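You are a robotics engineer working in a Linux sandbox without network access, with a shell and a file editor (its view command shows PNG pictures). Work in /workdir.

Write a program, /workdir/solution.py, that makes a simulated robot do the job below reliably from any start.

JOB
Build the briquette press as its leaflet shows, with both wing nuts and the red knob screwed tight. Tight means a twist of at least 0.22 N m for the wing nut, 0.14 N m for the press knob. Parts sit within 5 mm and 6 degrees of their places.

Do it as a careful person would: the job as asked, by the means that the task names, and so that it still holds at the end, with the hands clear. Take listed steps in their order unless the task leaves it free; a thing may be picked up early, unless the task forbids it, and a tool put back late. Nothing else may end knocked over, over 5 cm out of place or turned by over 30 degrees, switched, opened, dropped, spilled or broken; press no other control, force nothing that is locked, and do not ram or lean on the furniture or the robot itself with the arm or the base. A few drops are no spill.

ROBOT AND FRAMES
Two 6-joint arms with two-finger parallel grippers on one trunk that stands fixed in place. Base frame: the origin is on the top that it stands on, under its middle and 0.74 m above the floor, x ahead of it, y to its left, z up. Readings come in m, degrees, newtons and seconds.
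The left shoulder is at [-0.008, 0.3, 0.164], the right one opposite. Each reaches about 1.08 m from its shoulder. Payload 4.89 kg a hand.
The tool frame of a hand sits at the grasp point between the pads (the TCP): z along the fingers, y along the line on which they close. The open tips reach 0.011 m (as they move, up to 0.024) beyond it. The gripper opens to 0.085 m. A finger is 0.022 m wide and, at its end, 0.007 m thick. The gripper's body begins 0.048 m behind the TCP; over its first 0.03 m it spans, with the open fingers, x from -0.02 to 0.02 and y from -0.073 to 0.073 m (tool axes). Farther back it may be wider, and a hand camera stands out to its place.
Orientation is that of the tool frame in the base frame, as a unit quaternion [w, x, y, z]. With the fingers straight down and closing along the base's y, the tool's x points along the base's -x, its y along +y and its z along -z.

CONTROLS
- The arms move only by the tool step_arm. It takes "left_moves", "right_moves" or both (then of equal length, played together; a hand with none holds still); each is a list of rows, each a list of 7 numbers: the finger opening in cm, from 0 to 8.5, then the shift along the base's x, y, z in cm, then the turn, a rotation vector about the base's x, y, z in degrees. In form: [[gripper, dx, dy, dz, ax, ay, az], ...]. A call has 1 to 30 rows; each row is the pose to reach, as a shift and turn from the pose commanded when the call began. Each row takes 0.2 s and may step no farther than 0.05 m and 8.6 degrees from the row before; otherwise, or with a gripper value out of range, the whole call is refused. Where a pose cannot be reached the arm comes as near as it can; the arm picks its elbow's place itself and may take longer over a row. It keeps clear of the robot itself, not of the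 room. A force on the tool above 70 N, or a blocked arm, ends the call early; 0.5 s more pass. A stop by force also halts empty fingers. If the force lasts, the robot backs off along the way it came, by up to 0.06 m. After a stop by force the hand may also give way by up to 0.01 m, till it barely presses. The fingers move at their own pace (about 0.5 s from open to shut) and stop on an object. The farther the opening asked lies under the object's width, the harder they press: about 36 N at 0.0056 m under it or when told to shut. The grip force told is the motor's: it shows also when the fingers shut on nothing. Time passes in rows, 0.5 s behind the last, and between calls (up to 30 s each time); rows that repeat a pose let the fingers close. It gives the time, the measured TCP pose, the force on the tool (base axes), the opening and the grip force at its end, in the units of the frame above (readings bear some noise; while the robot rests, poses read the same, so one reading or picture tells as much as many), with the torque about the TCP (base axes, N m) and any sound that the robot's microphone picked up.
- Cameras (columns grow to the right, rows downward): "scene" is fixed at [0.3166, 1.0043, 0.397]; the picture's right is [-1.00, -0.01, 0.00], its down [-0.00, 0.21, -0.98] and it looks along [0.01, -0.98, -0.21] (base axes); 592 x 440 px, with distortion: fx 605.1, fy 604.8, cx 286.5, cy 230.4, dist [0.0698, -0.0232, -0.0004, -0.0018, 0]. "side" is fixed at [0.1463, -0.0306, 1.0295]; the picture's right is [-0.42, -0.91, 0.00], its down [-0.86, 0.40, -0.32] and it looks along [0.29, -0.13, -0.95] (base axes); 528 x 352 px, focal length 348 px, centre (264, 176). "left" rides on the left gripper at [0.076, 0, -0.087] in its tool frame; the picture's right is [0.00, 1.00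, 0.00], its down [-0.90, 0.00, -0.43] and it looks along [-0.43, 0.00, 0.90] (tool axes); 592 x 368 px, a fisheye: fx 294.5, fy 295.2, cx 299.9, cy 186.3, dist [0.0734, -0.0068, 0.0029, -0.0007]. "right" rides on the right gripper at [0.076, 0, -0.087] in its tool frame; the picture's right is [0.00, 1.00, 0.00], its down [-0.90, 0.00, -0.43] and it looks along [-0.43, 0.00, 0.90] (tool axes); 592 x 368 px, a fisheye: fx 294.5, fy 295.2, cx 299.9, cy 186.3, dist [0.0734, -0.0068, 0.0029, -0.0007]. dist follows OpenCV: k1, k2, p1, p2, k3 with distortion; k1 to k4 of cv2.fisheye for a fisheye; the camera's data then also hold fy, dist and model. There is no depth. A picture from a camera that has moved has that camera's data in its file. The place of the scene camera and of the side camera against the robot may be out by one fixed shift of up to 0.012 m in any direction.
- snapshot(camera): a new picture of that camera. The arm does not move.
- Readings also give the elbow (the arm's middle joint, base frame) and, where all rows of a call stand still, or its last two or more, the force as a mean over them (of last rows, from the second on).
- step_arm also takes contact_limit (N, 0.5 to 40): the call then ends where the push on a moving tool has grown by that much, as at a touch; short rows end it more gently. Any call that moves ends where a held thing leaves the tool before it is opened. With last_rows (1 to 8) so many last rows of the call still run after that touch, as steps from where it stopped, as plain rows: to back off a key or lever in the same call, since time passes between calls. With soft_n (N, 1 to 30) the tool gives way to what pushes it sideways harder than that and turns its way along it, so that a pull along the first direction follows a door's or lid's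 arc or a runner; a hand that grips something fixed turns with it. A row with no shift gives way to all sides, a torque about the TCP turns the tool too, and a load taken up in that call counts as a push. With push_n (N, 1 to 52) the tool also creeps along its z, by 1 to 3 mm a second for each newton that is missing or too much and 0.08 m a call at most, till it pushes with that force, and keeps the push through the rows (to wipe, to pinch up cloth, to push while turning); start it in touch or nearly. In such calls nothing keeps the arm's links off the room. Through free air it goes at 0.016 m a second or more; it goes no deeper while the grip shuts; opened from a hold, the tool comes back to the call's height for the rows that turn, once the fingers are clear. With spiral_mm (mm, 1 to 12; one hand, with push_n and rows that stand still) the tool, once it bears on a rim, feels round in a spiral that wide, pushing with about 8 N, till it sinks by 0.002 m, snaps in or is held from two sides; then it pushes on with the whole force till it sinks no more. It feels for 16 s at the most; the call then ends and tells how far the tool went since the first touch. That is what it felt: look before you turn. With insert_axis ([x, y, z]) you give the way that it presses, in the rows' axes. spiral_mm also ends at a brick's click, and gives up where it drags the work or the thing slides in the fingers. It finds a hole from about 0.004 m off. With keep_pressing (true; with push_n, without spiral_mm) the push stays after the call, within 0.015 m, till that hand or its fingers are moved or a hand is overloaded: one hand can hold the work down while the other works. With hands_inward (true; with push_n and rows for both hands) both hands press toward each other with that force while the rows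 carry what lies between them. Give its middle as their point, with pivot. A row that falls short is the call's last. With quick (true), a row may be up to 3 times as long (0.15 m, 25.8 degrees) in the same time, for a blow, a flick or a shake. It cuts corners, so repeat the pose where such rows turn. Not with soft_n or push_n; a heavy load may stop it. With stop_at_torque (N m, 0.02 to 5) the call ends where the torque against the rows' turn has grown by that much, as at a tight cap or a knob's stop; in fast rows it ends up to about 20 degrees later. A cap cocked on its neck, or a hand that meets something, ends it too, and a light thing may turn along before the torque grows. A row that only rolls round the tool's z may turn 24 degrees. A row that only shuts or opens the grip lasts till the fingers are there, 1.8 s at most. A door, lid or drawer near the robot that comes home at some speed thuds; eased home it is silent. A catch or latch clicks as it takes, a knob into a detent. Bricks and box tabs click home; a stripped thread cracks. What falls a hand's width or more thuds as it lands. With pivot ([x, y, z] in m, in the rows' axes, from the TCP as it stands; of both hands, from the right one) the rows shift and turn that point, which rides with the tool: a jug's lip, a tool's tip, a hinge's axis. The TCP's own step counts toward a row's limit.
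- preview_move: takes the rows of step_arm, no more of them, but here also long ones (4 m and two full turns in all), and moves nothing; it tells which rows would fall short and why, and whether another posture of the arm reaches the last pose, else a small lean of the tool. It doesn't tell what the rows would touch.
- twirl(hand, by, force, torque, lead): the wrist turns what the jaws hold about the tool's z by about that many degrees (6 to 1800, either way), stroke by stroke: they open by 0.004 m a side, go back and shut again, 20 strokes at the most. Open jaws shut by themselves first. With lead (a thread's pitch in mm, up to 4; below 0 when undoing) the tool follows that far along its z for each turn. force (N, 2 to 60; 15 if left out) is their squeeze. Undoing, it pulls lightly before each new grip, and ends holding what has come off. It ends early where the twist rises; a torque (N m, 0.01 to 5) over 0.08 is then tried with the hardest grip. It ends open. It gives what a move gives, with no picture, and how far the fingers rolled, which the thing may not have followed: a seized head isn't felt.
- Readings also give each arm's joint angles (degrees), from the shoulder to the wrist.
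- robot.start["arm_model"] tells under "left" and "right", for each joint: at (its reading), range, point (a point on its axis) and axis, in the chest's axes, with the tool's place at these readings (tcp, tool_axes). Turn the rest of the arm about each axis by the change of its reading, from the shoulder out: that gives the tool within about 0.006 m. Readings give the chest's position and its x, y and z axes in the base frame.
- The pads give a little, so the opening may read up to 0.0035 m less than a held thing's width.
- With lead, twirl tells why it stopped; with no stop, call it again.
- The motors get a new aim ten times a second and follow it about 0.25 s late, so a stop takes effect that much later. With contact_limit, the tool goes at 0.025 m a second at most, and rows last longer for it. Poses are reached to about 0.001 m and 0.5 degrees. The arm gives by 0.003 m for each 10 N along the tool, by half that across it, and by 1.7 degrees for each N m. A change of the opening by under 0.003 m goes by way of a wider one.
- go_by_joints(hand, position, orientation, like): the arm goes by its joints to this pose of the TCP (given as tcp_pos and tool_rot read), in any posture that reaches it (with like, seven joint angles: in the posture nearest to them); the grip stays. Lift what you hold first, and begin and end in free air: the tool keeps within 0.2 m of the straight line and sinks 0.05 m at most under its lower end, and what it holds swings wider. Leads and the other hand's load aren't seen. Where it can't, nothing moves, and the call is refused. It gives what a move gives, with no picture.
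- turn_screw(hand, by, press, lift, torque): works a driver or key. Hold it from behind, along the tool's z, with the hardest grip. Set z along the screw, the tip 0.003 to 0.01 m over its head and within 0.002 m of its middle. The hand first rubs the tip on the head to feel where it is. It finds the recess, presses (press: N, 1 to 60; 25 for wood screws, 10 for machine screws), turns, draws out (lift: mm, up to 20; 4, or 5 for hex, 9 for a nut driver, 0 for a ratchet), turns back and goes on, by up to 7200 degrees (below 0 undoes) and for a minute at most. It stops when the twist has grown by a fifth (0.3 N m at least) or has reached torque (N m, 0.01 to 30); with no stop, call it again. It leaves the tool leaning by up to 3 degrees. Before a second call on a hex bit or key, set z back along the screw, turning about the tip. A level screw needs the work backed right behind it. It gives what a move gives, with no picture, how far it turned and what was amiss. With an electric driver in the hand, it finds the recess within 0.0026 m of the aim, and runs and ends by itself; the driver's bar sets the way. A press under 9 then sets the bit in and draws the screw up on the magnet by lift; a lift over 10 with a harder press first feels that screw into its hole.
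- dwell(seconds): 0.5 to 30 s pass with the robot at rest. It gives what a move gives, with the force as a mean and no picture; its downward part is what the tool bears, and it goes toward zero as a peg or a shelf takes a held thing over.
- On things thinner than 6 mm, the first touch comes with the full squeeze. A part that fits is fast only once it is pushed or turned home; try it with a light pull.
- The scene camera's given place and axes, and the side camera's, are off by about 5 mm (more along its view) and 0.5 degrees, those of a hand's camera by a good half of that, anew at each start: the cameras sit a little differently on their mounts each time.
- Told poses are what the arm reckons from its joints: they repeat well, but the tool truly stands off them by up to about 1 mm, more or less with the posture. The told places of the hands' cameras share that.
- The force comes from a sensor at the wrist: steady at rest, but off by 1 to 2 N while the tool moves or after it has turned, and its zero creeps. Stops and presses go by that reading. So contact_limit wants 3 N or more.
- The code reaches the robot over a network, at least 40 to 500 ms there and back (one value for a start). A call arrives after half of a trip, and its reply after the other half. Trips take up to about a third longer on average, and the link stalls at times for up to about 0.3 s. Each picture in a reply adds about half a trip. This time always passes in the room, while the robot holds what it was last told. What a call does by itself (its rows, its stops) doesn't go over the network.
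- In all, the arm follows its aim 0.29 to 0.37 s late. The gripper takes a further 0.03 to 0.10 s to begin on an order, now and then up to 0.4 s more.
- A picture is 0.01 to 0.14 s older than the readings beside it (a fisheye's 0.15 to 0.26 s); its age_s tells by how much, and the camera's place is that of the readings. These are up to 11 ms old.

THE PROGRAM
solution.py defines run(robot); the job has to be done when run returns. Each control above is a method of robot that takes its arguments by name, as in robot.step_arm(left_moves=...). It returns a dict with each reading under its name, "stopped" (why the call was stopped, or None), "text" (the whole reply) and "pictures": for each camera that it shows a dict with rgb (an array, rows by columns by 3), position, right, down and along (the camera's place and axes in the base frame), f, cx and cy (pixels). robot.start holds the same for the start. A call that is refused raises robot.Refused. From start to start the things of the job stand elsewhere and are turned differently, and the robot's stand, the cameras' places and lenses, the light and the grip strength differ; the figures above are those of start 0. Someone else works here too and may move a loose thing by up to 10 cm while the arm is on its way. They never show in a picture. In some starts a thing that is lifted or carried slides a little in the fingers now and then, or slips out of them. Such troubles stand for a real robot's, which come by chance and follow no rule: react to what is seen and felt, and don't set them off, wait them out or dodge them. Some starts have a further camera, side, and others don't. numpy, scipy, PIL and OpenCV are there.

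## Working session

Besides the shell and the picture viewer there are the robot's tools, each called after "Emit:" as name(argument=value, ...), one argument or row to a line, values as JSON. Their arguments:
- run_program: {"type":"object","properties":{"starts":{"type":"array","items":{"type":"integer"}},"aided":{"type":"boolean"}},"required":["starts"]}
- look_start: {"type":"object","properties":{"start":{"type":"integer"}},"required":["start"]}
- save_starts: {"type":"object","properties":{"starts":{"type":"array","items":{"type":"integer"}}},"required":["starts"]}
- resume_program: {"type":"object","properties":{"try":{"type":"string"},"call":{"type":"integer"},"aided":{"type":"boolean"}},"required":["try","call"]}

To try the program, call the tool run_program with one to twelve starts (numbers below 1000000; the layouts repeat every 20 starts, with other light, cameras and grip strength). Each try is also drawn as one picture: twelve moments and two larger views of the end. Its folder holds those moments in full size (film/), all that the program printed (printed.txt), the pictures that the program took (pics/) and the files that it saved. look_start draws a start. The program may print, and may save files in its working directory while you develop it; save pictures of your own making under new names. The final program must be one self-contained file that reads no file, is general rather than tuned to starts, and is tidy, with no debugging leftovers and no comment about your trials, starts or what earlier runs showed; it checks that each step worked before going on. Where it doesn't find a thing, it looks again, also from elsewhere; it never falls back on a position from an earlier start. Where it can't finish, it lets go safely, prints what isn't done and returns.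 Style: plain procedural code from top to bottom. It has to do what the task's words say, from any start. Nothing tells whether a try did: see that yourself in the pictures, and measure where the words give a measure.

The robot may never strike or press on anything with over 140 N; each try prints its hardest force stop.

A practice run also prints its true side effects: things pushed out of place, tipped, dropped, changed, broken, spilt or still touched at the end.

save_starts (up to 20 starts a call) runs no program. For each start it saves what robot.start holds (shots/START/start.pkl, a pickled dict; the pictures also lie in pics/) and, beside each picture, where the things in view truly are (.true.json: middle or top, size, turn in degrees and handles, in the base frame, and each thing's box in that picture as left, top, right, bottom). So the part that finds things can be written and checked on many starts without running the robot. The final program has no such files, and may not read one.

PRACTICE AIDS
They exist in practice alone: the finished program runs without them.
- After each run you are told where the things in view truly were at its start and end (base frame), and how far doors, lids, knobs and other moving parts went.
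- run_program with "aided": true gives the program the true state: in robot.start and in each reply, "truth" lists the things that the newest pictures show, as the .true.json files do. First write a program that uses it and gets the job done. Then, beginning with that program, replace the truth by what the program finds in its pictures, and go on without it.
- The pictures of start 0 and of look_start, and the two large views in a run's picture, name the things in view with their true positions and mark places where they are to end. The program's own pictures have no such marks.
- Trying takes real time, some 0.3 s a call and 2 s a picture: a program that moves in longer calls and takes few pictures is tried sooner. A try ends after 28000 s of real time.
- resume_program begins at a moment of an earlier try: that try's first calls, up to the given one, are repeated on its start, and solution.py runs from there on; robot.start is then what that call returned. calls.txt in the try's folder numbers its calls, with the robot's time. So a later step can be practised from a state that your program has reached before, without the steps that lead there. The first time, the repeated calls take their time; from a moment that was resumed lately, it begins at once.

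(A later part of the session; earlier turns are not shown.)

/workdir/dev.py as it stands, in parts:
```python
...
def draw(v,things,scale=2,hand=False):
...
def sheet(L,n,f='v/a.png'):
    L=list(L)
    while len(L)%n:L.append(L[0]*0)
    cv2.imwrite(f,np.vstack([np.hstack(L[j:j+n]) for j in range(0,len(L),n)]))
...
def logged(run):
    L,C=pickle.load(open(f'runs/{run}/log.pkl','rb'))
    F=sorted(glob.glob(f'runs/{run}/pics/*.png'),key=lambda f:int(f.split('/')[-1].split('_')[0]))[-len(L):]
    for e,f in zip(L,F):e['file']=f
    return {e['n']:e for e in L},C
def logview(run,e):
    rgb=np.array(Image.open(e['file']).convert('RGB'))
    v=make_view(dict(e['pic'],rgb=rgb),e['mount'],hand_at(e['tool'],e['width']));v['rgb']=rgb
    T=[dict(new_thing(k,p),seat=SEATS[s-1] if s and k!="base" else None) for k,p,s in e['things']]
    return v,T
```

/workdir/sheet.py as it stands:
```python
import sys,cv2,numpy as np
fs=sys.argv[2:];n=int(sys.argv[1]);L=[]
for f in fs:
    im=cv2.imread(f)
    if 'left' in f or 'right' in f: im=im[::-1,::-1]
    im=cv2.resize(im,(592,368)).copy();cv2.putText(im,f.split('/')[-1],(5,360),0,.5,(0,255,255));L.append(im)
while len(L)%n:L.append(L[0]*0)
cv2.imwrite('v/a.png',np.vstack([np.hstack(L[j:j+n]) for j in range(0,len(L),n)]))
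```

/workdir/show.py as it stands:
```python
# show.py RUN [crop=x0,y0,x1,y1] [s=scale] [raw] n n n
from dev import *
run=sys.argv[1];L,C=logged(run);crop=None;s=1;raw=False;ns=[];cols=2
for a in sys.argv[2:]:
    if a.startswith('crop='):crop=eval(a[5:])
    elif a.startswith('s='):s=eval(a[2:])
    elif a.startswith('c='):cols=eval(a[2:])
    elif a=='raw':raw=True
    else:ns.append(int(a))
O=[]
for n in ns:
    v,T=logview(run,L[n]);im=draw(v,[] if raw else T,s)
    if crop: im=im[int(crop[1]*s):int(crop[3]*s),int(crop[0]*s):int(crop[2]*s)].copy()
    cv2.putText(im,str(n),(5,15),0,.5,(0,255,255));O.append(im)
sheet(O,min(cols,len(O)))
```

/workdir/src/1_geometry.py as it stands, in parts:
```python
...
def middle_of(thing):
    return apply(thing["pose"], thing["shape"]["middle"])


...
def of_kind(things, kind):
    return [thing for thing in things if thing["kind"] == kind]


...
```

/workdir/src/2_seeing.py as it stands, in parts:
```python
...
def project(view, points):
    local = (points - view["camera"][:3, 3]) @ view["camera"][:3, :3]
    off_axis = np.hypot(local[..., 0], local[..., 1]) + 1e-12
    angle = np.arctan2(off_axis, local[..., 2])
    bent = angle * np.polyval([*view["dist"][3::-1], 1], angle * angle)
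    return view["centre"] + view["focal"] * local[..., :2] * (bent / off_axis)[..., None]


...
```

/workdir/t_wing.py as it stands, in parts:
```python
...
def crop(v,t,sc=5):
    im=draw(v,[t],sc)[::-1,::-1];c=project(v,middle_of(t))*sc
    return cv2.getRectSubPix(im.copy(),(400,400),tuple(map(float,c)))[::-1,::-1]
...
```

Emit:
run_program(
  starts=[0,6,14,16],
  aided=true,
)

```text
start 0: the program ran to its end; ended at 854 s after 436 calls; force stops 0; side effects: none; picture: runs/013_start0/film.png
truly, at the start (base frame, m): press base middle [0.405, -0.131, 0.054], turned -90.0 degrees; core pin middle [0.507, 0.168, 0.055], turned -93.0 degrees; ejector disc middle [0.251, 0.037, 0.008], turned -78.0 degrees; press pipe middle [0.328, 0.132, 0.038], turned -63.0 degrees; hollow plunger middle [0.493, -0.259, 0.056], turned -88.0 degrees; core pin middle [0.505, 0.124, 0.055], turned -93.0 degrees; ejector disc middle [0.144, 0.063, 0.008], turned -102.0 degrees; press pipe middle [0.4, 0.058, 0.038], turned -68.0 degrees; hollow plunger middle [0.42, -0.437, 0.056], turned -113.0 degrees; core pin middle [0.502, 0.08, 0.055], turned -93.0 degrees; ejector disc middle [0.329, 0.065, 0.008], turned -103.0 degrees; press pipe middle [0.432, 0.147, 0.038], turned -81.0 degrees; hollow plunger middle [0.493, -0.389, 0.056], turned -72.0 degrees; guide plate middle [0.231, -0.164, 0.017], turned -111.0 degrees; press bar middle [0.524, -0.069, 0.016], turned -100.0 degrees; wing nut middle [0.372, -0.325, 0.013], turned -32.0 degrees
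truly, at the end (base frame, m): press base middle [0.405, -0.131, 0.054], turned -90.0 degrees; core pin middle [0.404, -0.195, 0.054], turned -120.0 degrees; ejector disc middle [0.405, -0.131, 0.032], turned -108.0 degrees; press pipe middle [0.406, -0.131, 0.062], turned -94.0 degrees; hollow plunger middle [0.403, -0.194, 0.096], turned -39.0 degrees; core pin middle [0.405, -0.131, 0.054], turned -110.0 degrees; ejector disc middle [0.404, -0.195, 0.032], turned -131.0 degrees; press pipe middle [0.406, -0.066, 0.062], turned -82.0 degrees; hollow plunger middle [0.407, -0.066, 0.096], turned -26.0 degrees; core pin middle [0.405, -0.067, 0.054], turned -101.0 degrees; ejector disc middle [0.405, -0.066, 0.032], turned -112.0 degrees; press pipe middle [0.404, -0.194, 0.062], turned -111.0 degrees; hollow plunger middle [0.405, -0.13, 0.096], turned -133.0 degrees; guide plate middle [0.405, -0.13, 0.094], turned -90.0 degrees; press bar middle [0.405, -0.13, 0.156], turned -93.0 degrees; wing nut middle [0.404, -0.245, 0.112], turned -38.0 degrees
Trouble with a bar: there is no room to grip it.
Trouble with a bar: there is no room to grip it.
Trouble with a bar: there is no room to grip it.
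Trouble with a bar: there is no room to grip it.
The press is built, with both wing nuts and the knob tight.
t 854.3 calls 436 cpu 82

start 6: the program ran to its end; ended at 708 s after 341 calls; force stops 0; side effects: none; picture: runs/013_start6/film.png
truly, at the start (base frame, m): press base middle [0.403, -0.129, 0.054], turned -92.0 degrees; core pin middle [0.527, 0.143, 0.055], turned -96.0 degrees; ejector disc middle [0.262, 0.054, 0.008], turned -79.0 degrees; press pipe middle [0.348, 0.166, 0.038], turned -74.0 degrees; hollow plunger middle [0.315, -0.318, 0.056], turned -101.0 degrees; core pin middle [0.522, 0.099, 0.055], turned -96.0 degrees; ejector disc middle [0.187, 0.143, 0.008], turned -72.0 degrees; press pipe middle [0.391, 0.083, 0.038], turned -71.0 degrees; hollow plunger middle [0.429, -0.418, 0.056], turned -73.0 degrees; core pin middle [0.517, 0.055, 0.055], turned -96.0 degrees; ejector disc middle [0.329, 0.071, 0.008], turned -93.0 degrees; press pipe middle [0.446, 0.153, 0.038], turned -84.0 degrees; hollow plunger middle [0.414, -0.324, 0.056], turned -75.0 degrees; guide plate middle [0.246, -0.12, 0.017], turned -87.0 degrees; press bar middle [0.523, -0.159, 0.016], turned -87.0 degrees; wing nut middle [0.18, -0.282, 0.013], turned -71.0 degrees
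truly, at the end (base frame, m): press base middle [0.403, -0.13, 0.054], turned -92.0 degrees; core pin middle [0.406, -0.065, 0.054], turned -102.0 degrees; ejector disc middle [0.401, -0.194, 0.032], turned -80.0 degrees; press pipe middle [0.402, -0.194, 0.062], turned -85.0 degrees; hollow plunger middle [0.315, -0.318, 0.056], turned -101.0 degrees; core pin middle [0.403, -0.129, 0.054], turned -112.0 degrees; ejector disc middle [0.403, -0.13, 0.032], turned -126.0 degrees; press pipe middle [0.406, -0.066, 0.062], turned -83.0 degrees; hollow plunger middle [0.429, -0.418, 0.056], turned -73.0 degrees; core pin middle [0.401, -0.193, 0.054], turned -112.0 degrees; ejector disc middle [0.405, -0.066, 0.032], turned -97.0 degrees; press pipe middle [0.404, -0.129, 0.062], turned -107.0 degrees; hollow plunger middle [0.414, -0.324, 0.056], turned -75.0 degrees; guide plate middle [0.404, -0.129, 0.094], turned -92.0 degrees; press bar middle [0.36, 0.109, 0.016], turned 0.0 degrees; wing nut middle [0.399, -0.244, 0.112], turned -163.0 degrees
Trouble with a nut: it left the fingers.
Trouble with a nut: there is no room to grip it.
Trouble with a nut: there is no room to grip it.
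Trouble with a nut: there is no room to grip it.
Trouble with a nut: there is no room to grip it.
Trouble with a nut: there is no room to grip it.
Trouble with a nut: there is no room to grip it.
Trouble with a nut: there is no room to grip it.
Trouble with a nut: there is no room to grip it.
Trouble with a nut: there is no room to grip it.
Not fitted: nut, plunger, plunger, plunger, bar, knob
t 708.1 calls 341 cpu 84

start 14: the program ran to its end; ended at 675 s after 298 calls; force stops 0; side effects: none; picture: runs/013_start14/film.png
truly, at the start (base frame, m): press base middle [0.399, -0.112, 0.054], turned -91.0 degrees; core pin middle [0.513, 0.095, 0.055], turned -108.0 degrees; ejector disc middle [0.185, 0.062, 0.008], turned -97.0 degrees; press pipe middle [0.337, 0.162, 0.038], turned -80.0 degrees; hollow plunger middle [0.32, -0.228, 0.056], turned -86.0 degrees; core pin middle [0.5, 0.053, 0.055], turned -108.0 degrees; ejector disc middle [0.241, 0.148, 0.008], turned -87.0 degrees; press pipe middle [0.412, 0.085, 0.038], turned -99.0 degrees; hollow plunger middle [0.487, -0.307, 0.056], turned -64.0 degrees; core pin middle [0.487, 0.012, 0.055], turned -108.0 degrees; ejector disc middle [0.3, 0.097, 0.008], turned -84.0 degrees; press pipe middle [0.459, 0.17, 0.038], turned -83.0 degrees; hollow plunger middle [0.407, -0.401, 0.056], turned -53.0 degrees; guide plate middle [0.222, -0.143, 0.017], turned -93.0 degrees; press bar middle [0.514, -0.13, 0.016], turned -83.0 degrees; wing nut middle [0.275, -0.355, 0.013], turned -88.0 degrees
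truly, at the end (base frame, m): press base middle [0.398, -0.113, 0.054], turned -91.0 degrees; core pin middle [0.399, -0.113, 0.054], turned -121.0 degrees; ejector disc middle [0.399, -0.049, 0.032], turned -125.0 degrees; press pipe middle [0.398, -0.177, 0.062], turned -91.0 degrees; hollow plunger middle [0.32, -0.228, 0.056], turned -86.0 degrees; core pin middle [0.399, -0.048, 0.054], turned -110.0 degrees; ejector disc middle [0.397, -0.177, 0.032], turned -95.0 degrees; press pipe middle [0.399, -0.048, 0.062], turned -110.0 degrees; hollow plunger middle [0.487, -0.307, 0.056], turned -64.0 degrees; core pin middle [0.398, -0.177, 0.054], turned -120.0 degrees; ejector disc middle [0.399, -0.113, 0.032], turned -117.0 degrees; press pipe middle [0.399, -0.113, 0.062], turned -103.0 degrees; hollow plunger middle [0.407, -0.401, 0.056], turned -53.0 degrees; guide plate middle [0.398, -0.112, 0.094], turned -91.0 degrees; press bar middle [0.337, 0.135, 0.016], turned 0.0 degrees; wing nut middle [0.397, -0.227, 0.112], turned -19.0 degrees
Trouble with a nut: there is no room to grip it.
Trouble with a nut: there is no room to grip it.
Trouble with a nut: there is no room to grip it.
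Trouble with a nut: there is no room to grip it.
Trouble with a nut: there is no room to grip it.
Trouble with a nut: there is no room to grip it.
Trouble with a nut: there is no room to grip it.
Trouble with a nut: there is no room to grip it.
Not fitted: nut, plunger, plunger, plunger, bar, knob
t 674.6 calls 298 cpu 86

start 16: the program ran to its end; ended at 2069 s after 793 calls; force stops 0; side effects: press rammer on the floor; picture: runs/013_start16/film.png
truly, at the start (base frame, m): press base middle [0.393, -0.112, 0.054], turned -85.0 degrees; core pin middle [0.529, 0.161, 0.055], turned -93.0 degrees; ejector disc middle [0.197, 0.047, 0.008], turned -111.0 degrees; press pipe middle [0.349, 0.121, 0.038], turned -86.0 degrees; hollow plunger middle [0.477, -0.313, 0.056], turned -59.0 degrees; core pin middle [0.527, 0.117, 0.055], turned -93.0 degrees; ejector disc middle [0.135, 0.068, 0.008], turned -71.0 degrees; press pipe middle [0.499, -0.001, 0.038], turned -75.0 degrees; hollow plunger middle [0.374, -0.449, 0.056], turned -75.0 degrees; core pin middle [0.525, 0.073, 0.055], turned -93.0 degrees; ejector disc middle [0.283, 0.078, 0.008], turned -85.0 degrees; press pipe middle [0.415, 0.175, 0.038], turned -86.0 degrees; hollow plunger middle [0.382, -0.319, 0.056], turned -54.0 degrees; guide plate middle [0.25, -0.146, 0.017], turned -79.0 degrees; press bar middle [0.53, -0.173, 0.016], turned -88.0 degrees; wing nut middle [0.215, -0.321, 0.013], turned -88.0 degrees
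truly, at the end (base frame, m): press base middle [0.393, -0.112, 0.054], turned -85.0 degrees; core pin middle [0.388, -0.048, 0.054], turned -95.0 degrees; ejector disc middle [0.394, -0.112, 0.032], turned -148.0 degrees; press pipe middle [0.399, -0.176, 0.062], turned -103.0 degrees; hollow plunger middle [0.394, -0.111, 0.096], turned -24.0 degrees; core pin middle [0.394, -0.112, 0.054], turned -105.0 degrees; ejector disc middle [0.388, -0.048, 0.032], turned -104.0 degrees; press pipe middle [0.389, -0.048, 0.062], turned -60.0 degrees; hollow plunger middle [0.388, -0.71, -0.723], turned 108.0 degrees; core pin middle [0.399, -0.175, 0.054], turned -105.0 degrees; ejector disc middle [0.399, -0.175, 0.032], turned -81.0 degrees; press pipe middle [0.394, -0.112, 0.062], turned -112.0 degrees; hollow plunger middle [0.399, -0.175, 0.096], turned -29.0 degrees; guide plate middle [0.394, -0.111, 0.094], turned -85.0 degrees; press bar middle [0.53, -0.173, 0.016], turned -88.0 degrees; wing nut middle [0.403, -0.225, 0.112], turned -153.0 degrees
Trouble with a pipe: it left the fingers.
Trouble with a bar: there is no room to grip it.
Trouble with a bar: there is no room to grip it.
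Trouble with a bar: there is no room to grip it.
Trouble with a bar: there is no room to grip it.
Trouble with a bar: there is no room to grip it.
Trouble with a bar: there is no room to grip it.
Trouble with a bar: there is no room to grip it.
Trouble with a bar: there is no room to grip it.
Trouble with a bar: there is no room to grip it.
Trouble with a bar: there is no room to grip it.
Trouble with a bar: there is no room to grip it.
Trouble with a bar: there is no room to grip it.
Trouble with a nut: it left the fingers.
Trouble with a nut: it left the fingers.
Trouble with a nut: it left the fingers.
Trouble with a plunger: it left the fingers.
Trouble with a plunger: none is in sight.
Trouble with a plunger: none is in sight.
Trouble with a plunger: none is in sight.
Trouble with a plunger: none is in sight.
Trouble with a plunger: none is in sight.
Trouble with a plunger: none is in sight.
Trouble with a plunger: none is in sight.
Trouble with a plunger: none is in sight.
Trouble with a plunger: none is in sight.
Trouble with a plunger: none is in sight.
Trouble with a plunger: none is in sight.
Not fitted: plunger, bar, knob
t 2068.6 calls 793 cpu 429
```

```bash
cd /workdir; grep -v "base True" runs/013_start0/log.txt | sed -n '63,200p' | cut -c1-175
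```

```text
[138 249]   down 4.7 stop [-0.1, 0.1, 0.3]
[141 252]   seated 1 1.16 [0.  0.2 0.  0.  0.  0. ] truth-est [0.8 1.5 0.5] tilt 0
[141 252] SAY Trouble with a bar: there is no room to grip it.
[148 267]   stock 3 cpu 1 {} []
[148 267] SAY Trouble with a bar: there is no room to grip it.
[155 286]   stock 3 cpu 1 {} []
[155 286] SAY Trouble with a bar: there is no room to grip it.
[162 304]   stock 3 cpu 1 {} []
[162 304] SAY Trouble with a bar: there is no room to grip it.
[169 325]   stock 3 cpu 1 {} []
[169 325] PICK bar [522.5 -70.1   0. ] tilt 0 lean 30 cost 22.6 w 8
[172 335]   seen 1.11 [-0. -0.  0.  0.  0.  0.] truth-est [1.5 1.1 0.5] tilt 0
[174 340]   down -0.3  [-0.3, -0.1, 0.5]
[175 341] picked True w 7.3
[178 348]   in hand 1.05 [ 0.8  0.6  0.4  0.  -0.5 -0. ] truth-est [ 0.2  0.5 -0.7] tilt 1
[180 351]   down 3.3 stop [0.2, 0.7, -0.1]
[182 354] PICK plate [ 230.1 -164.2   12. ] tilt 0 lean 0 cost 0.8 w 58
[185 358]   seen 1.24 [-1.7 -0.4  0.   0.   0.   0. ] truth-est [1.2 1.9 0. ] tilt 0
[187 363]   down -0.5  [0.1, 0.1, 0.1]
[188 365] picked True w 58.1
[190 368]   in hand 1.19 [ 0.1  0.7  0.4  0.   0.7 -0. ] truth-est [ 1.1  2.1 -0.5] tilt 0
[192 370]   in hand 1.18 [-0.   0.1 -0.   0.  -0.1  0. ] truth-est [ 0.7  2.3 -0.1] tilt 1
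[194 374]   down 4.2 stop [0.3, 0.4, -1.4]
[197 377]   seated 1 1.22 [0.4 0.3 0.  0.  0.  0.1] truth-est [1.3 0.9 0. ] tilt 0
[197 377] PICK nut [ 370.7 -326.6    0. ] tilt 0 lean 0 cost 4.5 w 18
[200 383]   seen 1.29 [-0.5 -1.2  0.   0.   0.  -0.4] truth-est [0.2 0.9 0.5] tilt 0
[202 388]   down 0.5  [0.5, -0.4, -0.5]
[203 390] picked True w 16.7
[205 393]   in hand 1.03 [-0.2 -0.3  0.6 -0.   0.4  0. ] truth-est [0.1 0.8 1.3] tilt 1
[207 396]   down 3.0 stop [0.3, 0.4, -0.7]
[244 481]    ! step_arm stopped in row 9 (right hand): the torque grew by the amount asked; the commanded pose is  {}
[252 490]   tighten True [-0.03, -0.03, 0.16, 0.16, 0.24, 0.2, 0.25, 0.32] z 125.7
[255 493]   seated 1 0.65 [ 0.8  1.   2.7  0.   0.  19.6] truth-est [ 1.3 -0.2 -2.2] tilt 0
[255 493] PICK nut [ 200.  -368.5    0. ] tilt 0 lean 20 cost 7.2 w 18
[256 493]    ! preview_move  {'right hand would fall short': "row 7 (row 7: the arm would meet the robot's body; short by 0.17 m and 0.0 degrees; another posture of the arm re
[256 493] picked False w 28.1
[256 493] PICK nut [ 200.  -368.5    0. ] tilt 0 lean 30 cost 9.7 w 18
[259 505]   seen 1.25 [-0.1 -1.1  0.   0.   0.   4.7] truth-est [203.5 122.5  99.5] tilt 0
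[261 510]   down 0.4  [-0.1, 0.6, -0.2]
[262 512] picked True w 16.7
[264 516]   in hand 1.21 [-0.7 -0.1 -0.4 -0.  -3.7 -0. ] truth-est [ 236.2 -115.    78.9] tilt 0
[266 519]   down 4.0 stop [0.9, -0.6, 1.5]
[268 522] PICK nut [ 168. -130.    0.] tilt 0 lean 0 cost 3.7 w 18
[271 526]   seen 1.06 [ 0.2 -0.7  0.   0.   0.  -1.4] truth-est [ 236.7 -115.1   99.5] tilt 0
[273 532]   down -0.9  [-0.6, 0.3, 0.9]
[274 533] picked True w 18.1
[276 537]   in hand 1.17 [ 0.4 -0.8  0.1 -0.   0.3  0. ] truth-est [   0.2 -227.1  -25.2] tilt 0
[278 540]   down 3.7 stop [-0.6, -0.3, 0.4]
[318 631]    ! step_arm stopped in row 2 (right hand): the torque grew by the amount asked; the commanded pose is  {}
[326 640]   tighten True [0.01, -0.01, 0.17, 0.22, 0.22, 0.27, 0.28, 0.35] z 124.3
[329 642]   seated 1 1.26 [-0.   0.2  0.   0.   0.  11.5] truth-est [  -0.6 -227.6    0.5] tilt 0
[329 642] PICK plunger [ 491.2 -259.9    0. ] tilt 0 lean 0 cost 2.7 w 34
[332 647]   seen 1.27 [ 0.3 -0.1  0.   0.   0.   0. ] truth-est [1.2 1.  0. ] tilt 0
[334 652]   down -0.2  [0.5, -0.2, 0.1]
[335 653] picked True w 34.0
[337 657]   in hand 1.01 [-0.7  0.8  0.7  0.  -0.2  0. ] truth-est [0.3 0.5 0.6] tilt 0
[339 663]   down 3.1 stop [0.3, -0.7, 0.1]
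[342 666]   seated 1 1.26 [-0.3 -0.5  0.   0.5  0.1  0. ] truth-est [ 1.2  0.6 -0. ] tilt 0
[342 666] PICK plunger [ 492.3 -390.9    0. ] tilt 0 lean 0 cost 2.4 w 34
[345 670]   seen 1.20 [-0.5  0.7  0.   0.   0.  -0. ] truth-est [1.  1.2 0. ] tilt 0
[347 675]   down 0.8  [-0.5, -0.2, 0.4]
[348 677] picked True w 34.3
[350 682]   in hand 1.01 [-1.1 -0.4  0.4  0.  -0.4 -0. ] truth-est [1.1 0.8 0.2] tilt 0
[352 688]   down 3.8 stop [-0.4, 0.0, 1.1]
[355 691]   seated 1 1.17 [0.5 0.9 0.  0.1 0.1 0. ] truth-est [ 1.7  0.9 -0. ] tilt 0
[355 691] PICK plunger [ 419.7 -440.5    0. ] tilt 0 lean 0 cost 2.5 w 34
[358 695]   seen 1.10 [-0.1  2.9  0.   0.   0.   0. ] truth-est [0.2 0.7 0. ] tilt 0
[360 700]   down 0.1  [0.6, -0.5, -0.1]
[361 701] picked True w 34.0
[363 708]   in hand 0.91 [ 0.7 -0.1 -0.1 -0.   0.4 -0. ] truth-est [ 0.4  0.6 -0.3] tilt 0
[365 714]   down 4.3 stop [0.5, 0.0, 0.6]
[368 716]   seated 1 1.13 [-0.4  0.2  0.   0.1  0.   0. ] truth-est [1.6 0.5 0. ] tilt 0
[368 716] PICK bar [336. 110.   0.] tilt 0 lean 0 cost 4.3 w 36
[371 720]   seen 1.16 [-0.5  0.1  0.   0.   0.  -0. ] truth-est [0.5 1.1 0.5] tilt 0
[373 725]   down 0.7  [0.2, -0.2, -0.2]
[374 727] picked True w 35.9
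[376 731]   in hand 1.12 [-0.3  0.8 -0.2 -0.   0.   0. ] truth-est [0.6 0.8 0.2] tilt 0
[378 733]   in hand 1.08 [ 0.1 -0.1  0.1 -0.  -0.   0. ] truth-est [1. 1. 0.] tilt 0
[380 737]   down 4.3 stop [0.7, 0.0, 0.3]
[383 740]   seated 1 1.15 [ 0.8 -0.5  0.   0.   0.  -0.5] truth-est [0.5 0.2 0.5] tilt 0
[383 740] PICK knob [ 353.1 -430.4    0. ] tilt 0 lean 0 cost 0.4 w 42
[386 744]   seen 1.21 [ 0.7  0.8  0.   0.   0.  -0. ] 
[388 749]   down -0.5  [-0.8, -0.5, 0.2]
[389 750] picked True w 41.3
[391 756]   in hand 1.06 [-0.3  0.6  0.2 -0.   0.1  0. ] 
[393 759]   down 3.7 stop [-0.5, -0.1, 1.0]
[427 840]    ! step_arm stopped in row 10 (right hand): the torque grew by the amount asked; the commanded pose is {}
[431 846]   tighten True [0.01, 0.02, 0.17, 0.23] z 195.4
[434 849]   seated 1 1.20 [ 1.   0.3  0.   0.   0.  -0. ] 
[436 854] SAY The press is built, with both wing nuts and the knob tight.
[436 854] SAY t 854.3 calls 436 cpu 82
```

View /workdir/runs/013_start0/film.png

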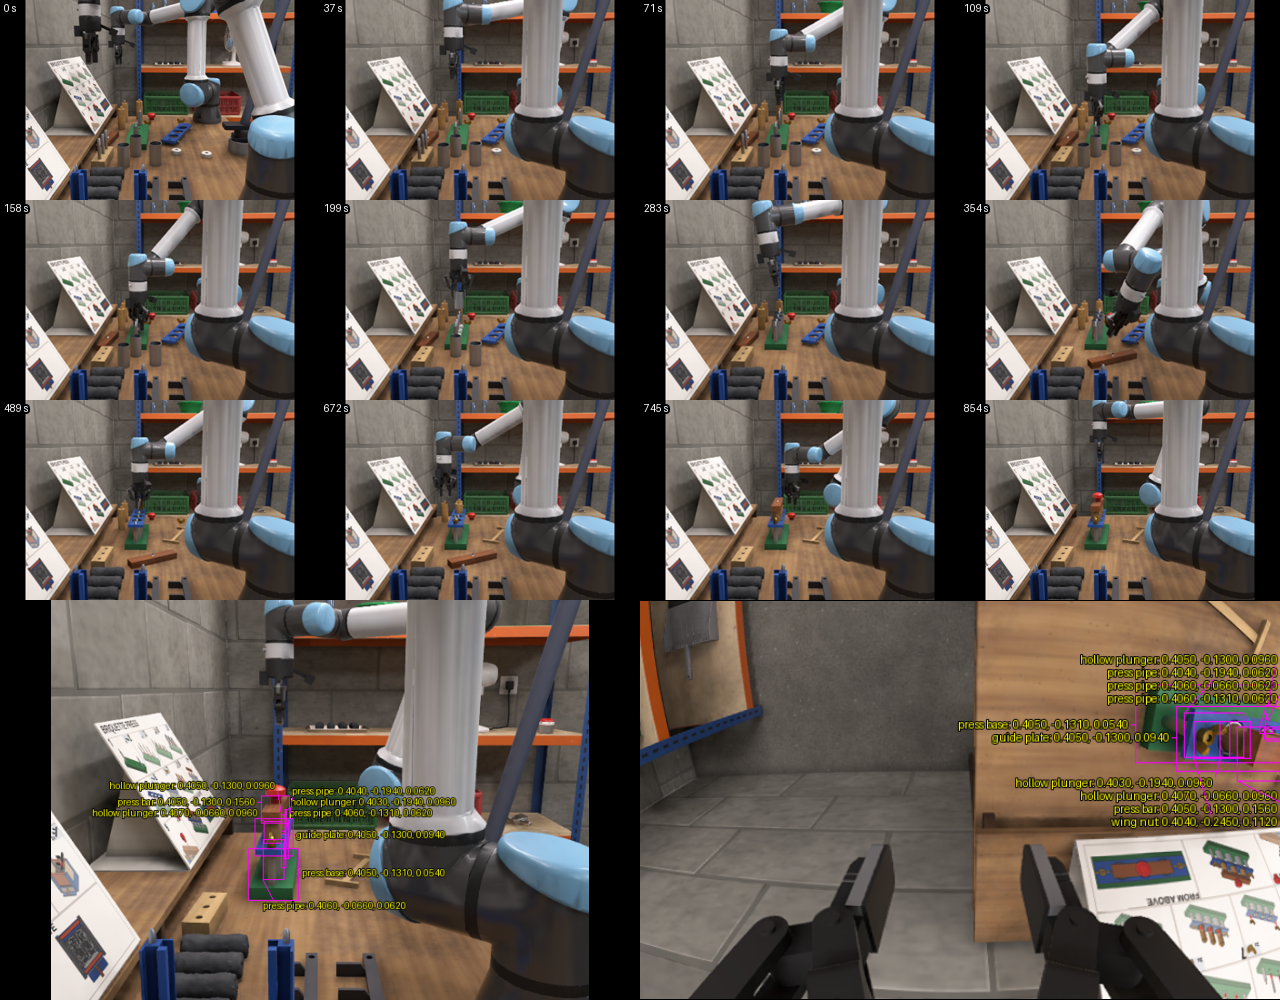

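```bash
cd /workdir && f(){ grep -v "base True\|stock 3 cpu . {} \[\]" runs/$1/log.txt | awk "/$2/{p=1} p" | sed 's/right hand would fall short//; s/another posture.*//; s/the commanded pose.*{/{/' | uniq -f2 | cut -c1-165 | head -$3; echo; }; f 013_start6 "PICK nut" 50; f 013_start14 "tighten" 16; f 013_start16 "PICK nut" 200 | grep -v "  down\|picked True\|  seen\|none is\|stock"; grep -B4 -A4 "Trouble with a pipe" runs/013_start16/log.txt | cut -c1-150
```

```text
[169 321] PICK nut [ 179.6 -281.6    0. ] tilt 0 lean 20 cost 4.6 w 18
[170 321]    ! preview_move  {'': "row 4 (row 4: the arm would meet the robot's body; short by 0.02 m and 0.0 degrees; no clear posture reaches the last pose from he
[170 321] picked False w 69.6
[170 321] PICK nut [ 179.6 -281.6    0. ] tilt 0 lean 20 cost 5.4 w 18
[173 330]   seen 1.25 [ 0.1  0.   0.   0.   0.  -0. ] truth-est [ 0.4 -0.5  0.5] tilt 0
[175 335]   down 0.0  [-0.4, -0.3, 0.2]
[176 336] picked True w 16.8
[178 339]   in hand 1.00 [-0.5 -0.1  0.1  0.   0.  -0. ] truth-est [ 0.3 -1.   0.7] tilt 0
[180 342]   down 2.5 stop [-0.1, 0.1, 0.2]
[182 346] PICK nut [ 168. -154.    0.] tilt 0 lean 0 cost 3.0 w 18
[185 350]   seen 1.22 [-0.3 -0.3  0.   0.   0.   1.5] truth-est [-0.4 -0.9  0.5] tilt 0
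[187 355]   down -1.2  [-0.3, -1.0, 0.6]
[188 356] picked True w 18.0
[190 362]   in hand 1.11 [-0.6  0.8  0.5 -0.  -0.1  0. ] truth-est [-0.  -1.4  0.7] tilt 0
[192 365]   down 3.4 stop [-0.1, 0.5, 0.2]
[229 456]    ! step_arm stopped in row 4 (right hand): the torque grew by the amount asked; {}
[246 478]   tighten True [-0.01, -0.02, 0.0, -0.02, 0.01, 0.07, 0.06, 0.1, 0.16, 0.17, 0.17, 0.21, 0.24, 0.27, 0.23, 0.27, 0.32] z 124.0
[249 480]   seated 1 0.79 [ -0.2  -0.1   5.3   0.    0.  -58.5] truth-est [-0.5 -1.2 -4.8] tilt 0
[249 480] PICK nut [ 264.6 -405.8    0. ] tilt 0 lean 10 cost 6.3 w 18
[250 480]    ! preview_move  {'': "row 7 (row 7: the arm would meet the robot's body; short by 0.008 m and 0.0 degrees; no clear posture reaches the last pose from h
[250 480] picked False w 28.1
[250 480] PICK nut [ 264.6 -405.8    0. ] tilt 0 lean 20 cost 6.5 w 18
[253 489]   seen 1.18 [-0.1 -0.3  0.   0.   0.  -0.1] truth-est [134.1 161.7  99.5] tilt 0
[255 495]   down 0.5  [-0.5, 0.3, -0.5]
[256 497] picked True w 16.8
[258 502]   in hand 0.95 [-3.1  0.8  3.5  0.   4.  -0. ] truth-est [230.  -92.7  84.2] tilt 0
[260 505]   down -0.5  [-0.2, -0.3, -0.3]
[262 509] PICK nut [ 168. -154.    0.] tilt 0 lean 0 cost 2.6 w 18
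[265 513]   seen 1.06 [-1.1 -1.   0.   0.   0.  -1.1] truth-est [231.4 -88.6  99.5] tilt 0
[267 519]   down 0.3  [-0.5, -0.4, 0.4]
[268 520] picked True w 18.0
[270 525]   in hand 1.07 [-3.3  1.1  2.2 -0.  -7.8  0. ] truth-est [  -9.2 -231.2  -22.1] tilt 0
[272 528]   down 3.3 stop [0.6, -0.1, 0.2]
[274 534]    ! step_arm  {'heard': 'thud'}
[275 535] SAY Trouble with a nut: it left the fingers.
[283 553] SAY Trouble with a nut: there is no room to grip it.
[341 708] SAY Not fitted: nut, plunger, plunger, plunger, bar, knob
[341 708] SAY t 708.1 calls 341 cpu 84

[234 505]   tighten True [-0.08, -0.1, 0.19, 0.25] z 125.4
[237 508]   seated 1 NO 0.42
[243 520]   seated 3 0.69 [-0.   0.3  0.   0.   0.   4.6] truth-est [ 0.3 -0.3  0.5] tilt 0
[243 520] PICK nut [ 186.4 -354.5    0. ] tilt 0 lean 20 cost 14.9 w 41
[244 520]    ! preview_move  {'': 'row 8, 9, 10 (row 8: joint 6 at its end (1 is at the shoulder); short by 0.008 m and 77.0 degrees; no clear posture reaches the la
[244 520] picked False w 85.0
[244 520] PICK nut [ 186.4 -354.5    0. ] tilt 0 lean 60 cost 15.8 w 18
[245 520]    ! preview_move  {'': "row 6 (row 6: the arm would meet the robot's body; short by 0.117 m and 0.0 degrees; no clear posture reaches the last pose from h
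[245 520] picked False w 85.0
[245 520] PICK nut [ 186.4 -354.5    0. ] tilt 0 lean 30 cost 16.6 w 41
[246 520]    ! preview_move  {'': 'row 8, 9, 10 (row 8: joint 6 at its end (1 is at the shoulder); short by 0.007 m and 73.0 degrees; 
[246 520] picked False w 85.0
[246 520] PICK nut [ 186.4 -354.5    0. ] tilt 0 lean 60 cost 18.3 w 18
[247 520]    ! preview_move  {'': "row 8 (row 8: the arm would meet the robot's body; short by 0.176 m and 0.0 degrees; 
[247 520] picked False w 85.0
[247 520] SAY Trouble with a nut: there is no room to grip it.

[248 608] PICK nut [ 214.2 -321.3    0. ] tilt 0 lean 20 cost 5.0 w 18
[249 608]    ! preview_move  {'': "row 4 (row 4: the arm would meet the robot's body; short by 0.019 m and 0.0 degrees; no clear posture reaches the last pose from h
[249 608] picked False w 69.6
[249 608] PICK nut [ 214.2 -321.3    0. ] tilt 0 lean 20 cost 5.9 w 18
[257 628]   in hand 1.04 [-0.4  0.6  0.5  0.  -0.1  0. ] truth-est [0.5 0.2 0.9] tilt 1
[261 636] PICK nut [ 168. -154.    0.] tilt 0 lean 0 cost 3.0 w 18
[269 654]   in hand 1.13 [ 0.  -0.3  0.5  0.   0.2 -0. ] truth-est [0.3 0.5 0.5] tilt 0
[308 762]    ! step_arm stopped in row 4 (right hand): the torque grew by the amount asked; {}
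[322 782]   tighten True [0.02, 0.02, 0.12, 0.19, 0.2, 0.22, 0.2, 0.3, 0.28, 0.31, 0.28, 0.34, 0.33, 0.36] z 127.5
[325 786]   seated 1 0.90 [ -0.    0.3   5.3   0.    0.  -55.8] truth-est [ 0.2  1.  -4.8] tilt 0
[325 786] PICK nut [ 119.4 -297.1    0. ] tilt 0 lean 30 cost 8.8 w 18
[333 805]   in hand 1.19 [-1.  -0.5  0.   0.  -3.7  0. ] truth-est [235.3 -70.9  79.5] tilt 0
[337 813] PICK nut [ 168. -154.    0.] tilt 0 lean 0 cost 3.7 w 18
[344 828]    ! step_arm stopped in row 9 (right hand): the held thing left the tool; {}
[344 828] SAY Trouble with a nut: it left the fingers.
[352 843]   seated 3 NO 0.00
[352 843] PICK nut [ 161.4 -162.7   13.9] tilt 117 lean 3 cost 8.3 w 41
[360 865]   in hand 0.90 [ 0.1 -0.1  3.9  0.  16.2  0. ] truth-est [236.4 -70.   83.4] tilt 0
[362 870] SAY Trouble with a nut: it left the fingers.
[370 888]   seated 3 NO 0.00
[370 888] PICK nut [ 179.  -136.9   10.2] tilt 99 lean 39 cost 20.0 w 41
[371 888]    ! preview_move  {'': "row 6 (row 6: the arm would meet the robot's body; short by 0.022 m and 0.0 degrees; no clear posture reaches the last pose from h
[371 888] picked False w 85.0
[371 888] PICK nut [ 179.  -136.9   10.2] tilt 99 lean 21 cost 11.5 w 41
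[379 914]   in hand 0.78 [-0.4 -0.5  0.7 -0.   0.1 -0. ] truth-est [235.1 -94.   84.9] tilt 0
[383 922] PICK nut [ 180.5 -130.     9. ] tilt 90 lean 40 cost 19.3 w 41
[391 942]   in hand 0.75 [ 0.5  0.3  0.1 -0.   0.1  0. ] truth-est [235.7 -95.6  79.5] tilt 0
[393 946] SAY Trouble with a nut: it left the fingers.
[401 966] PICK nut [ 168.2 -130.5    0. ] tilt 0 lean 0 cost 2.8 w 18
[409 985]   in hand 1.23 [-1.6  0.2  0.5  0.  -7.7  0. ] truth-est [  21.4 -225.9  -24.5] tilt 0
[448 1089]    ! step_arm stopped in row 7 (right hand): the torque grew by the amount asked; {}
[457 1102]   tighten True [-0.03, -0.03, -0.01, -0.04, -0.09, 0.14, 0.26, 0.25, 0.35] z 126.2
[460 1106]   seated 1 0.71 [-0.3 -0.4  0.   0.   0.  12.2] truth-est [  19.9 -225.9    0.5] tilt 0
[460 1106] PICK plunger [ 381.7 -319.6    0. ] tilt 0 lean 0 cost 2.5 w 34
[468 1124]   in hand 1.16 [-0.2 -1.1  1.3 -0.  -0.3 -0. ] truth-est [0.6 0.8 1. ] tilt 0
[473 1134]   seated 1 1.19 [0.  0.7 0.  0.2 0.2 0. ] truth-est [0.8 1.  0. ] tilt 0
[473 1134] PICK plunger [ 475.7 -313.7    0. ] tilt 0 lean 0 cost 2.1 w 34
[481 1152]   in hand 1.14 [ 0.1 -0.5  0.9  0.   0.5 -0. ] truth-est [0.2 0.4 1.2] tilt 0
[486 1163]   seated 1 1.07 [ 0.4  0.6 -0.   0.1 -0.1  0. ] truth-est [1.4 0.8 0. ] tilt 0
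[486 1163] PICK plunger [ 373.2 -450.2    0. ] tilt 0 lean 0 cost 2.6 w 34
[493 1178]    ! step_arm stopped in row 7 (right hand): the held thing left the tool; {'heard': 'thud, thud'}
[493 1178] SAY Trouble with a plunger: it left the fingers.
[501 1193]   seated 3 NO 0.00
[521 1242]   seated 13 NO 0.00
[528 1274]   seated 3 NO 0.00
[548 1325]   seated 13 NO 0.00
[555 1355]   seated 3 NO 0.00
[575 1407]   seated 13 NO 0.00
[582 1439]   seated 3 NO 0.00
[602 1489]   seated 13 NO 0.00
[609 1519]   seated 3 NO 0.00
[629 1569]   seated 13 NO 0.00
[636 1599]   seated 3 NO 0.00
[656 1649]   seated 13 NO 0.00
[663 1681]   seated 3 NO 0.00
[683 1733]   seated 13 NO 0.00
[690 1763]   seated 3 NO 0.00
[710 1814]   seated 13 NO 0.00
[717 1841]   seated 3 NO 0.00
[737 1891]   seated 13 NO 0.00
[744 1920]   seated 3 NO 0.00
[764 1970]   seated 13 NO 0.00
[771 2001]   seated 3 NO 0.00
[791 2050]   seated 13 NO 0.00
[793 2069] SAY Not fitted: plunger, bar, knob
[793 2069] SAY t 2068.6 calls 793 cpu 429

[105 225]   seen 0.82 [-0.8  0.2  0.   0.   0.   0. ] truth-est [1.4 1.4 0.5] tilt 0
[107 231]   down -0.0  [0.5, 0.1, 0.0]
[108 232] picked True w 40.9
[109 236]    ! step_arm stopped in row 12 (right hand): the held thing left the tool; the commanded pose is now th {'heard': 'thud'}
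[109 236] SAY Trouble with a pipe: it left the fingers.
[117 254]   base True 1.10 [-0.5 -0.1  0. ]
[117 254]   stock 3 cpu 2 {} []
[117 254] PICK pipe [349.2 107.4   0. ] tilt 0 lean 0 cost 0.3 w 41
[120 260]   seen 0.90 [-0.3  0.5  0.   0.   0.  -0. ] truth-est [1.1 1.1 0.5] tilt 0
```

```bash
cd /workdir && python show.py 013_start6 crop=235,50,365,180 s=4 c=3 190 258 270 265 249 185 && cp v/a.png v/b.png && python sheet.py 3 shots/{1,9,10}/pics/*side.png shots/11/pics/*scene.png shots/{6,4}/pics/*right.png
```

```text
(no output)
```

View /workdir/v/b.png

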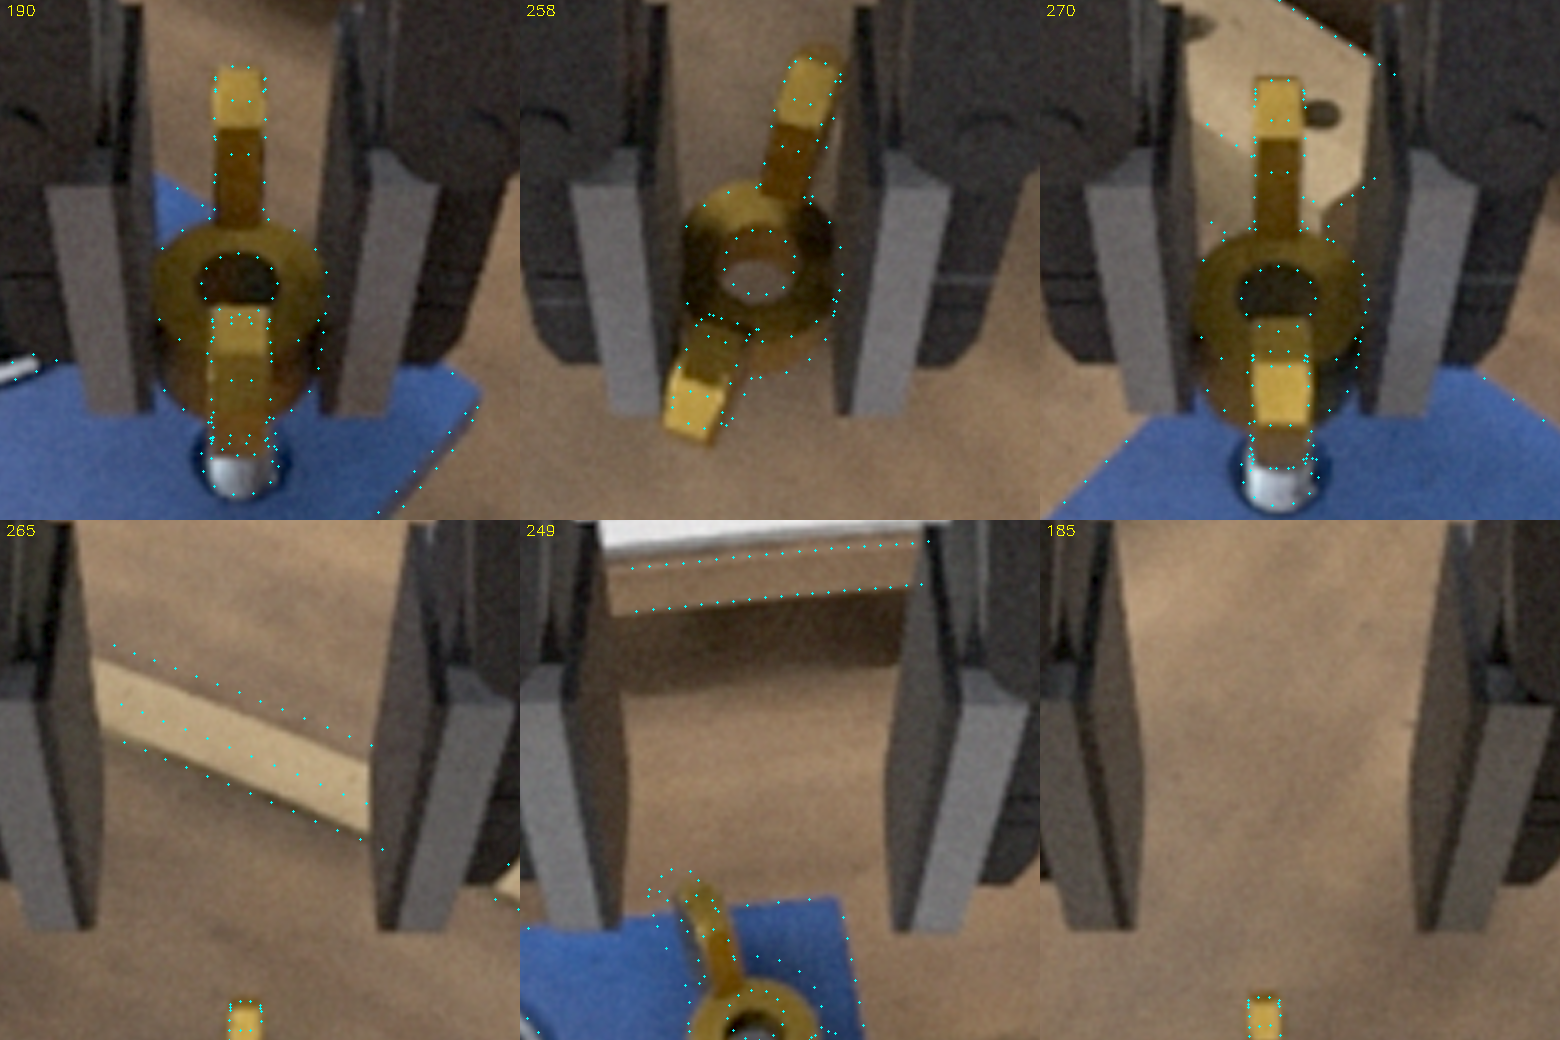

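View /workdir/v/a.png

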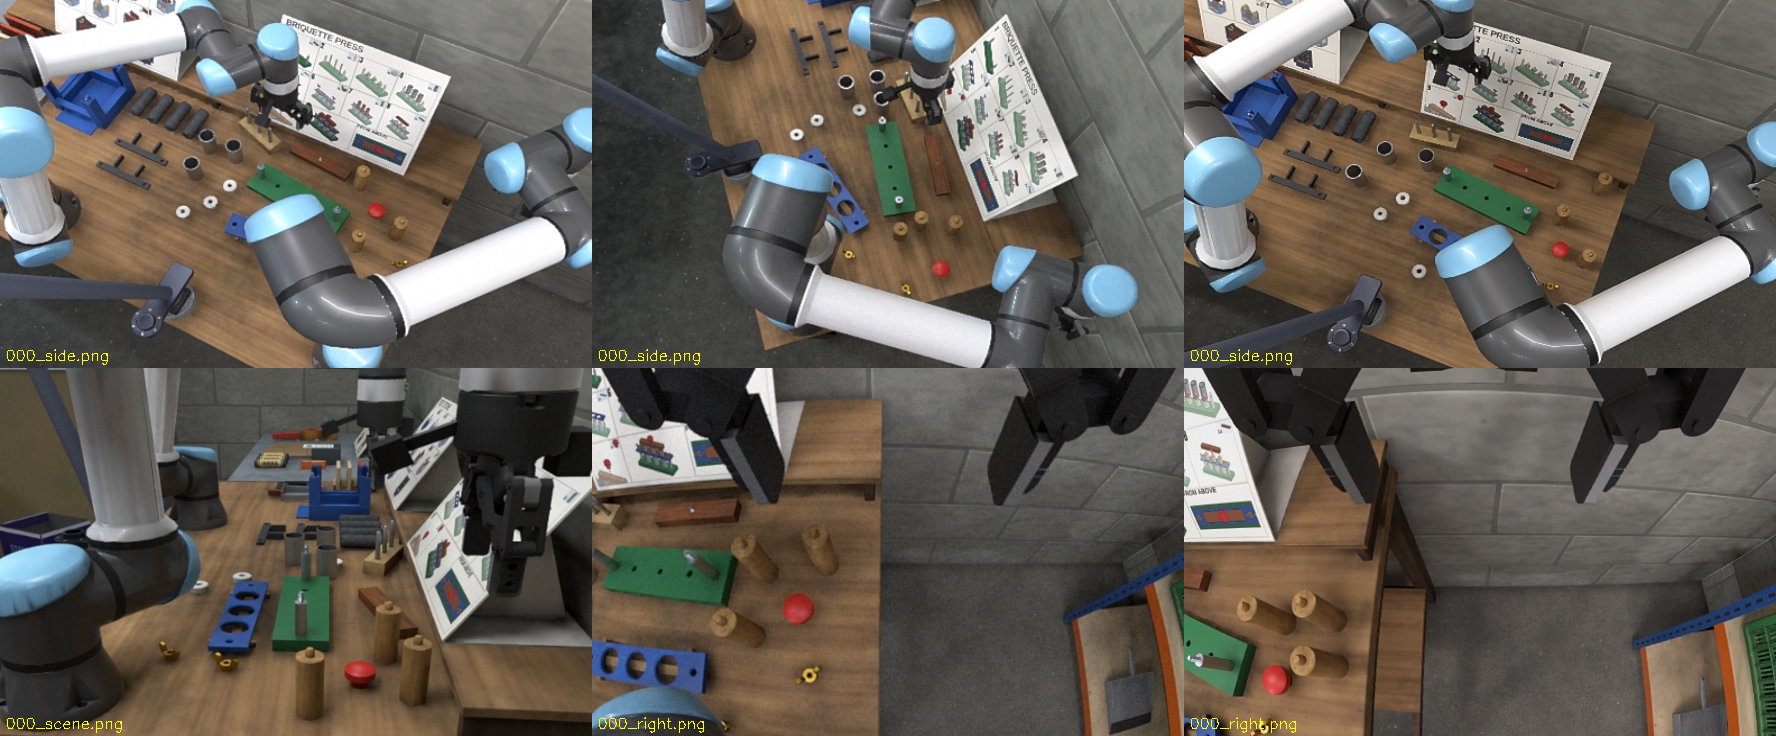

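```bash
cd /workdir && cat > crop.py <<'EOF'
# crop.py KIND half scale run:n ... : crops round the things of a kind (nearest the camera axis)
from dev import *
kind,half,s=sys.argv[1],int(sys.argv[2]),int(sys.argv[3]);O=[];raw='raw' in sys.argv
for a in sys.argv[4:]:
    if a=='raw':continue
    run,n=a.split(':');L,C=logged(run);e=L[int(n)];v,T=logview(run,e)
    t=min(of_kind(T,kind),key=lambda t:norm(middle_of(t)-e['tool'][:3,3]));x,y=project(v,middle_of(t));x,y=int(591-x),int(367-y)
    im=cv2.copyMakeBorder(draw(v,[] if raw else [t],s),*[half*s]*4,cv2.BORDER_CONSTANT)[y*s:(y+2*half)*s,x*s:(x+2*half)*s].copy();cv2.putText(im,a,(5,15),0,.5,(0,255,255));O.append(im)
sheet(O,min(len(O),max(1,1700//(2*half*s))))
EOF
python crop.py nut 65 4 raw 013_start16:{355,360,374,379,386,391}
```

```text
(no output)
```

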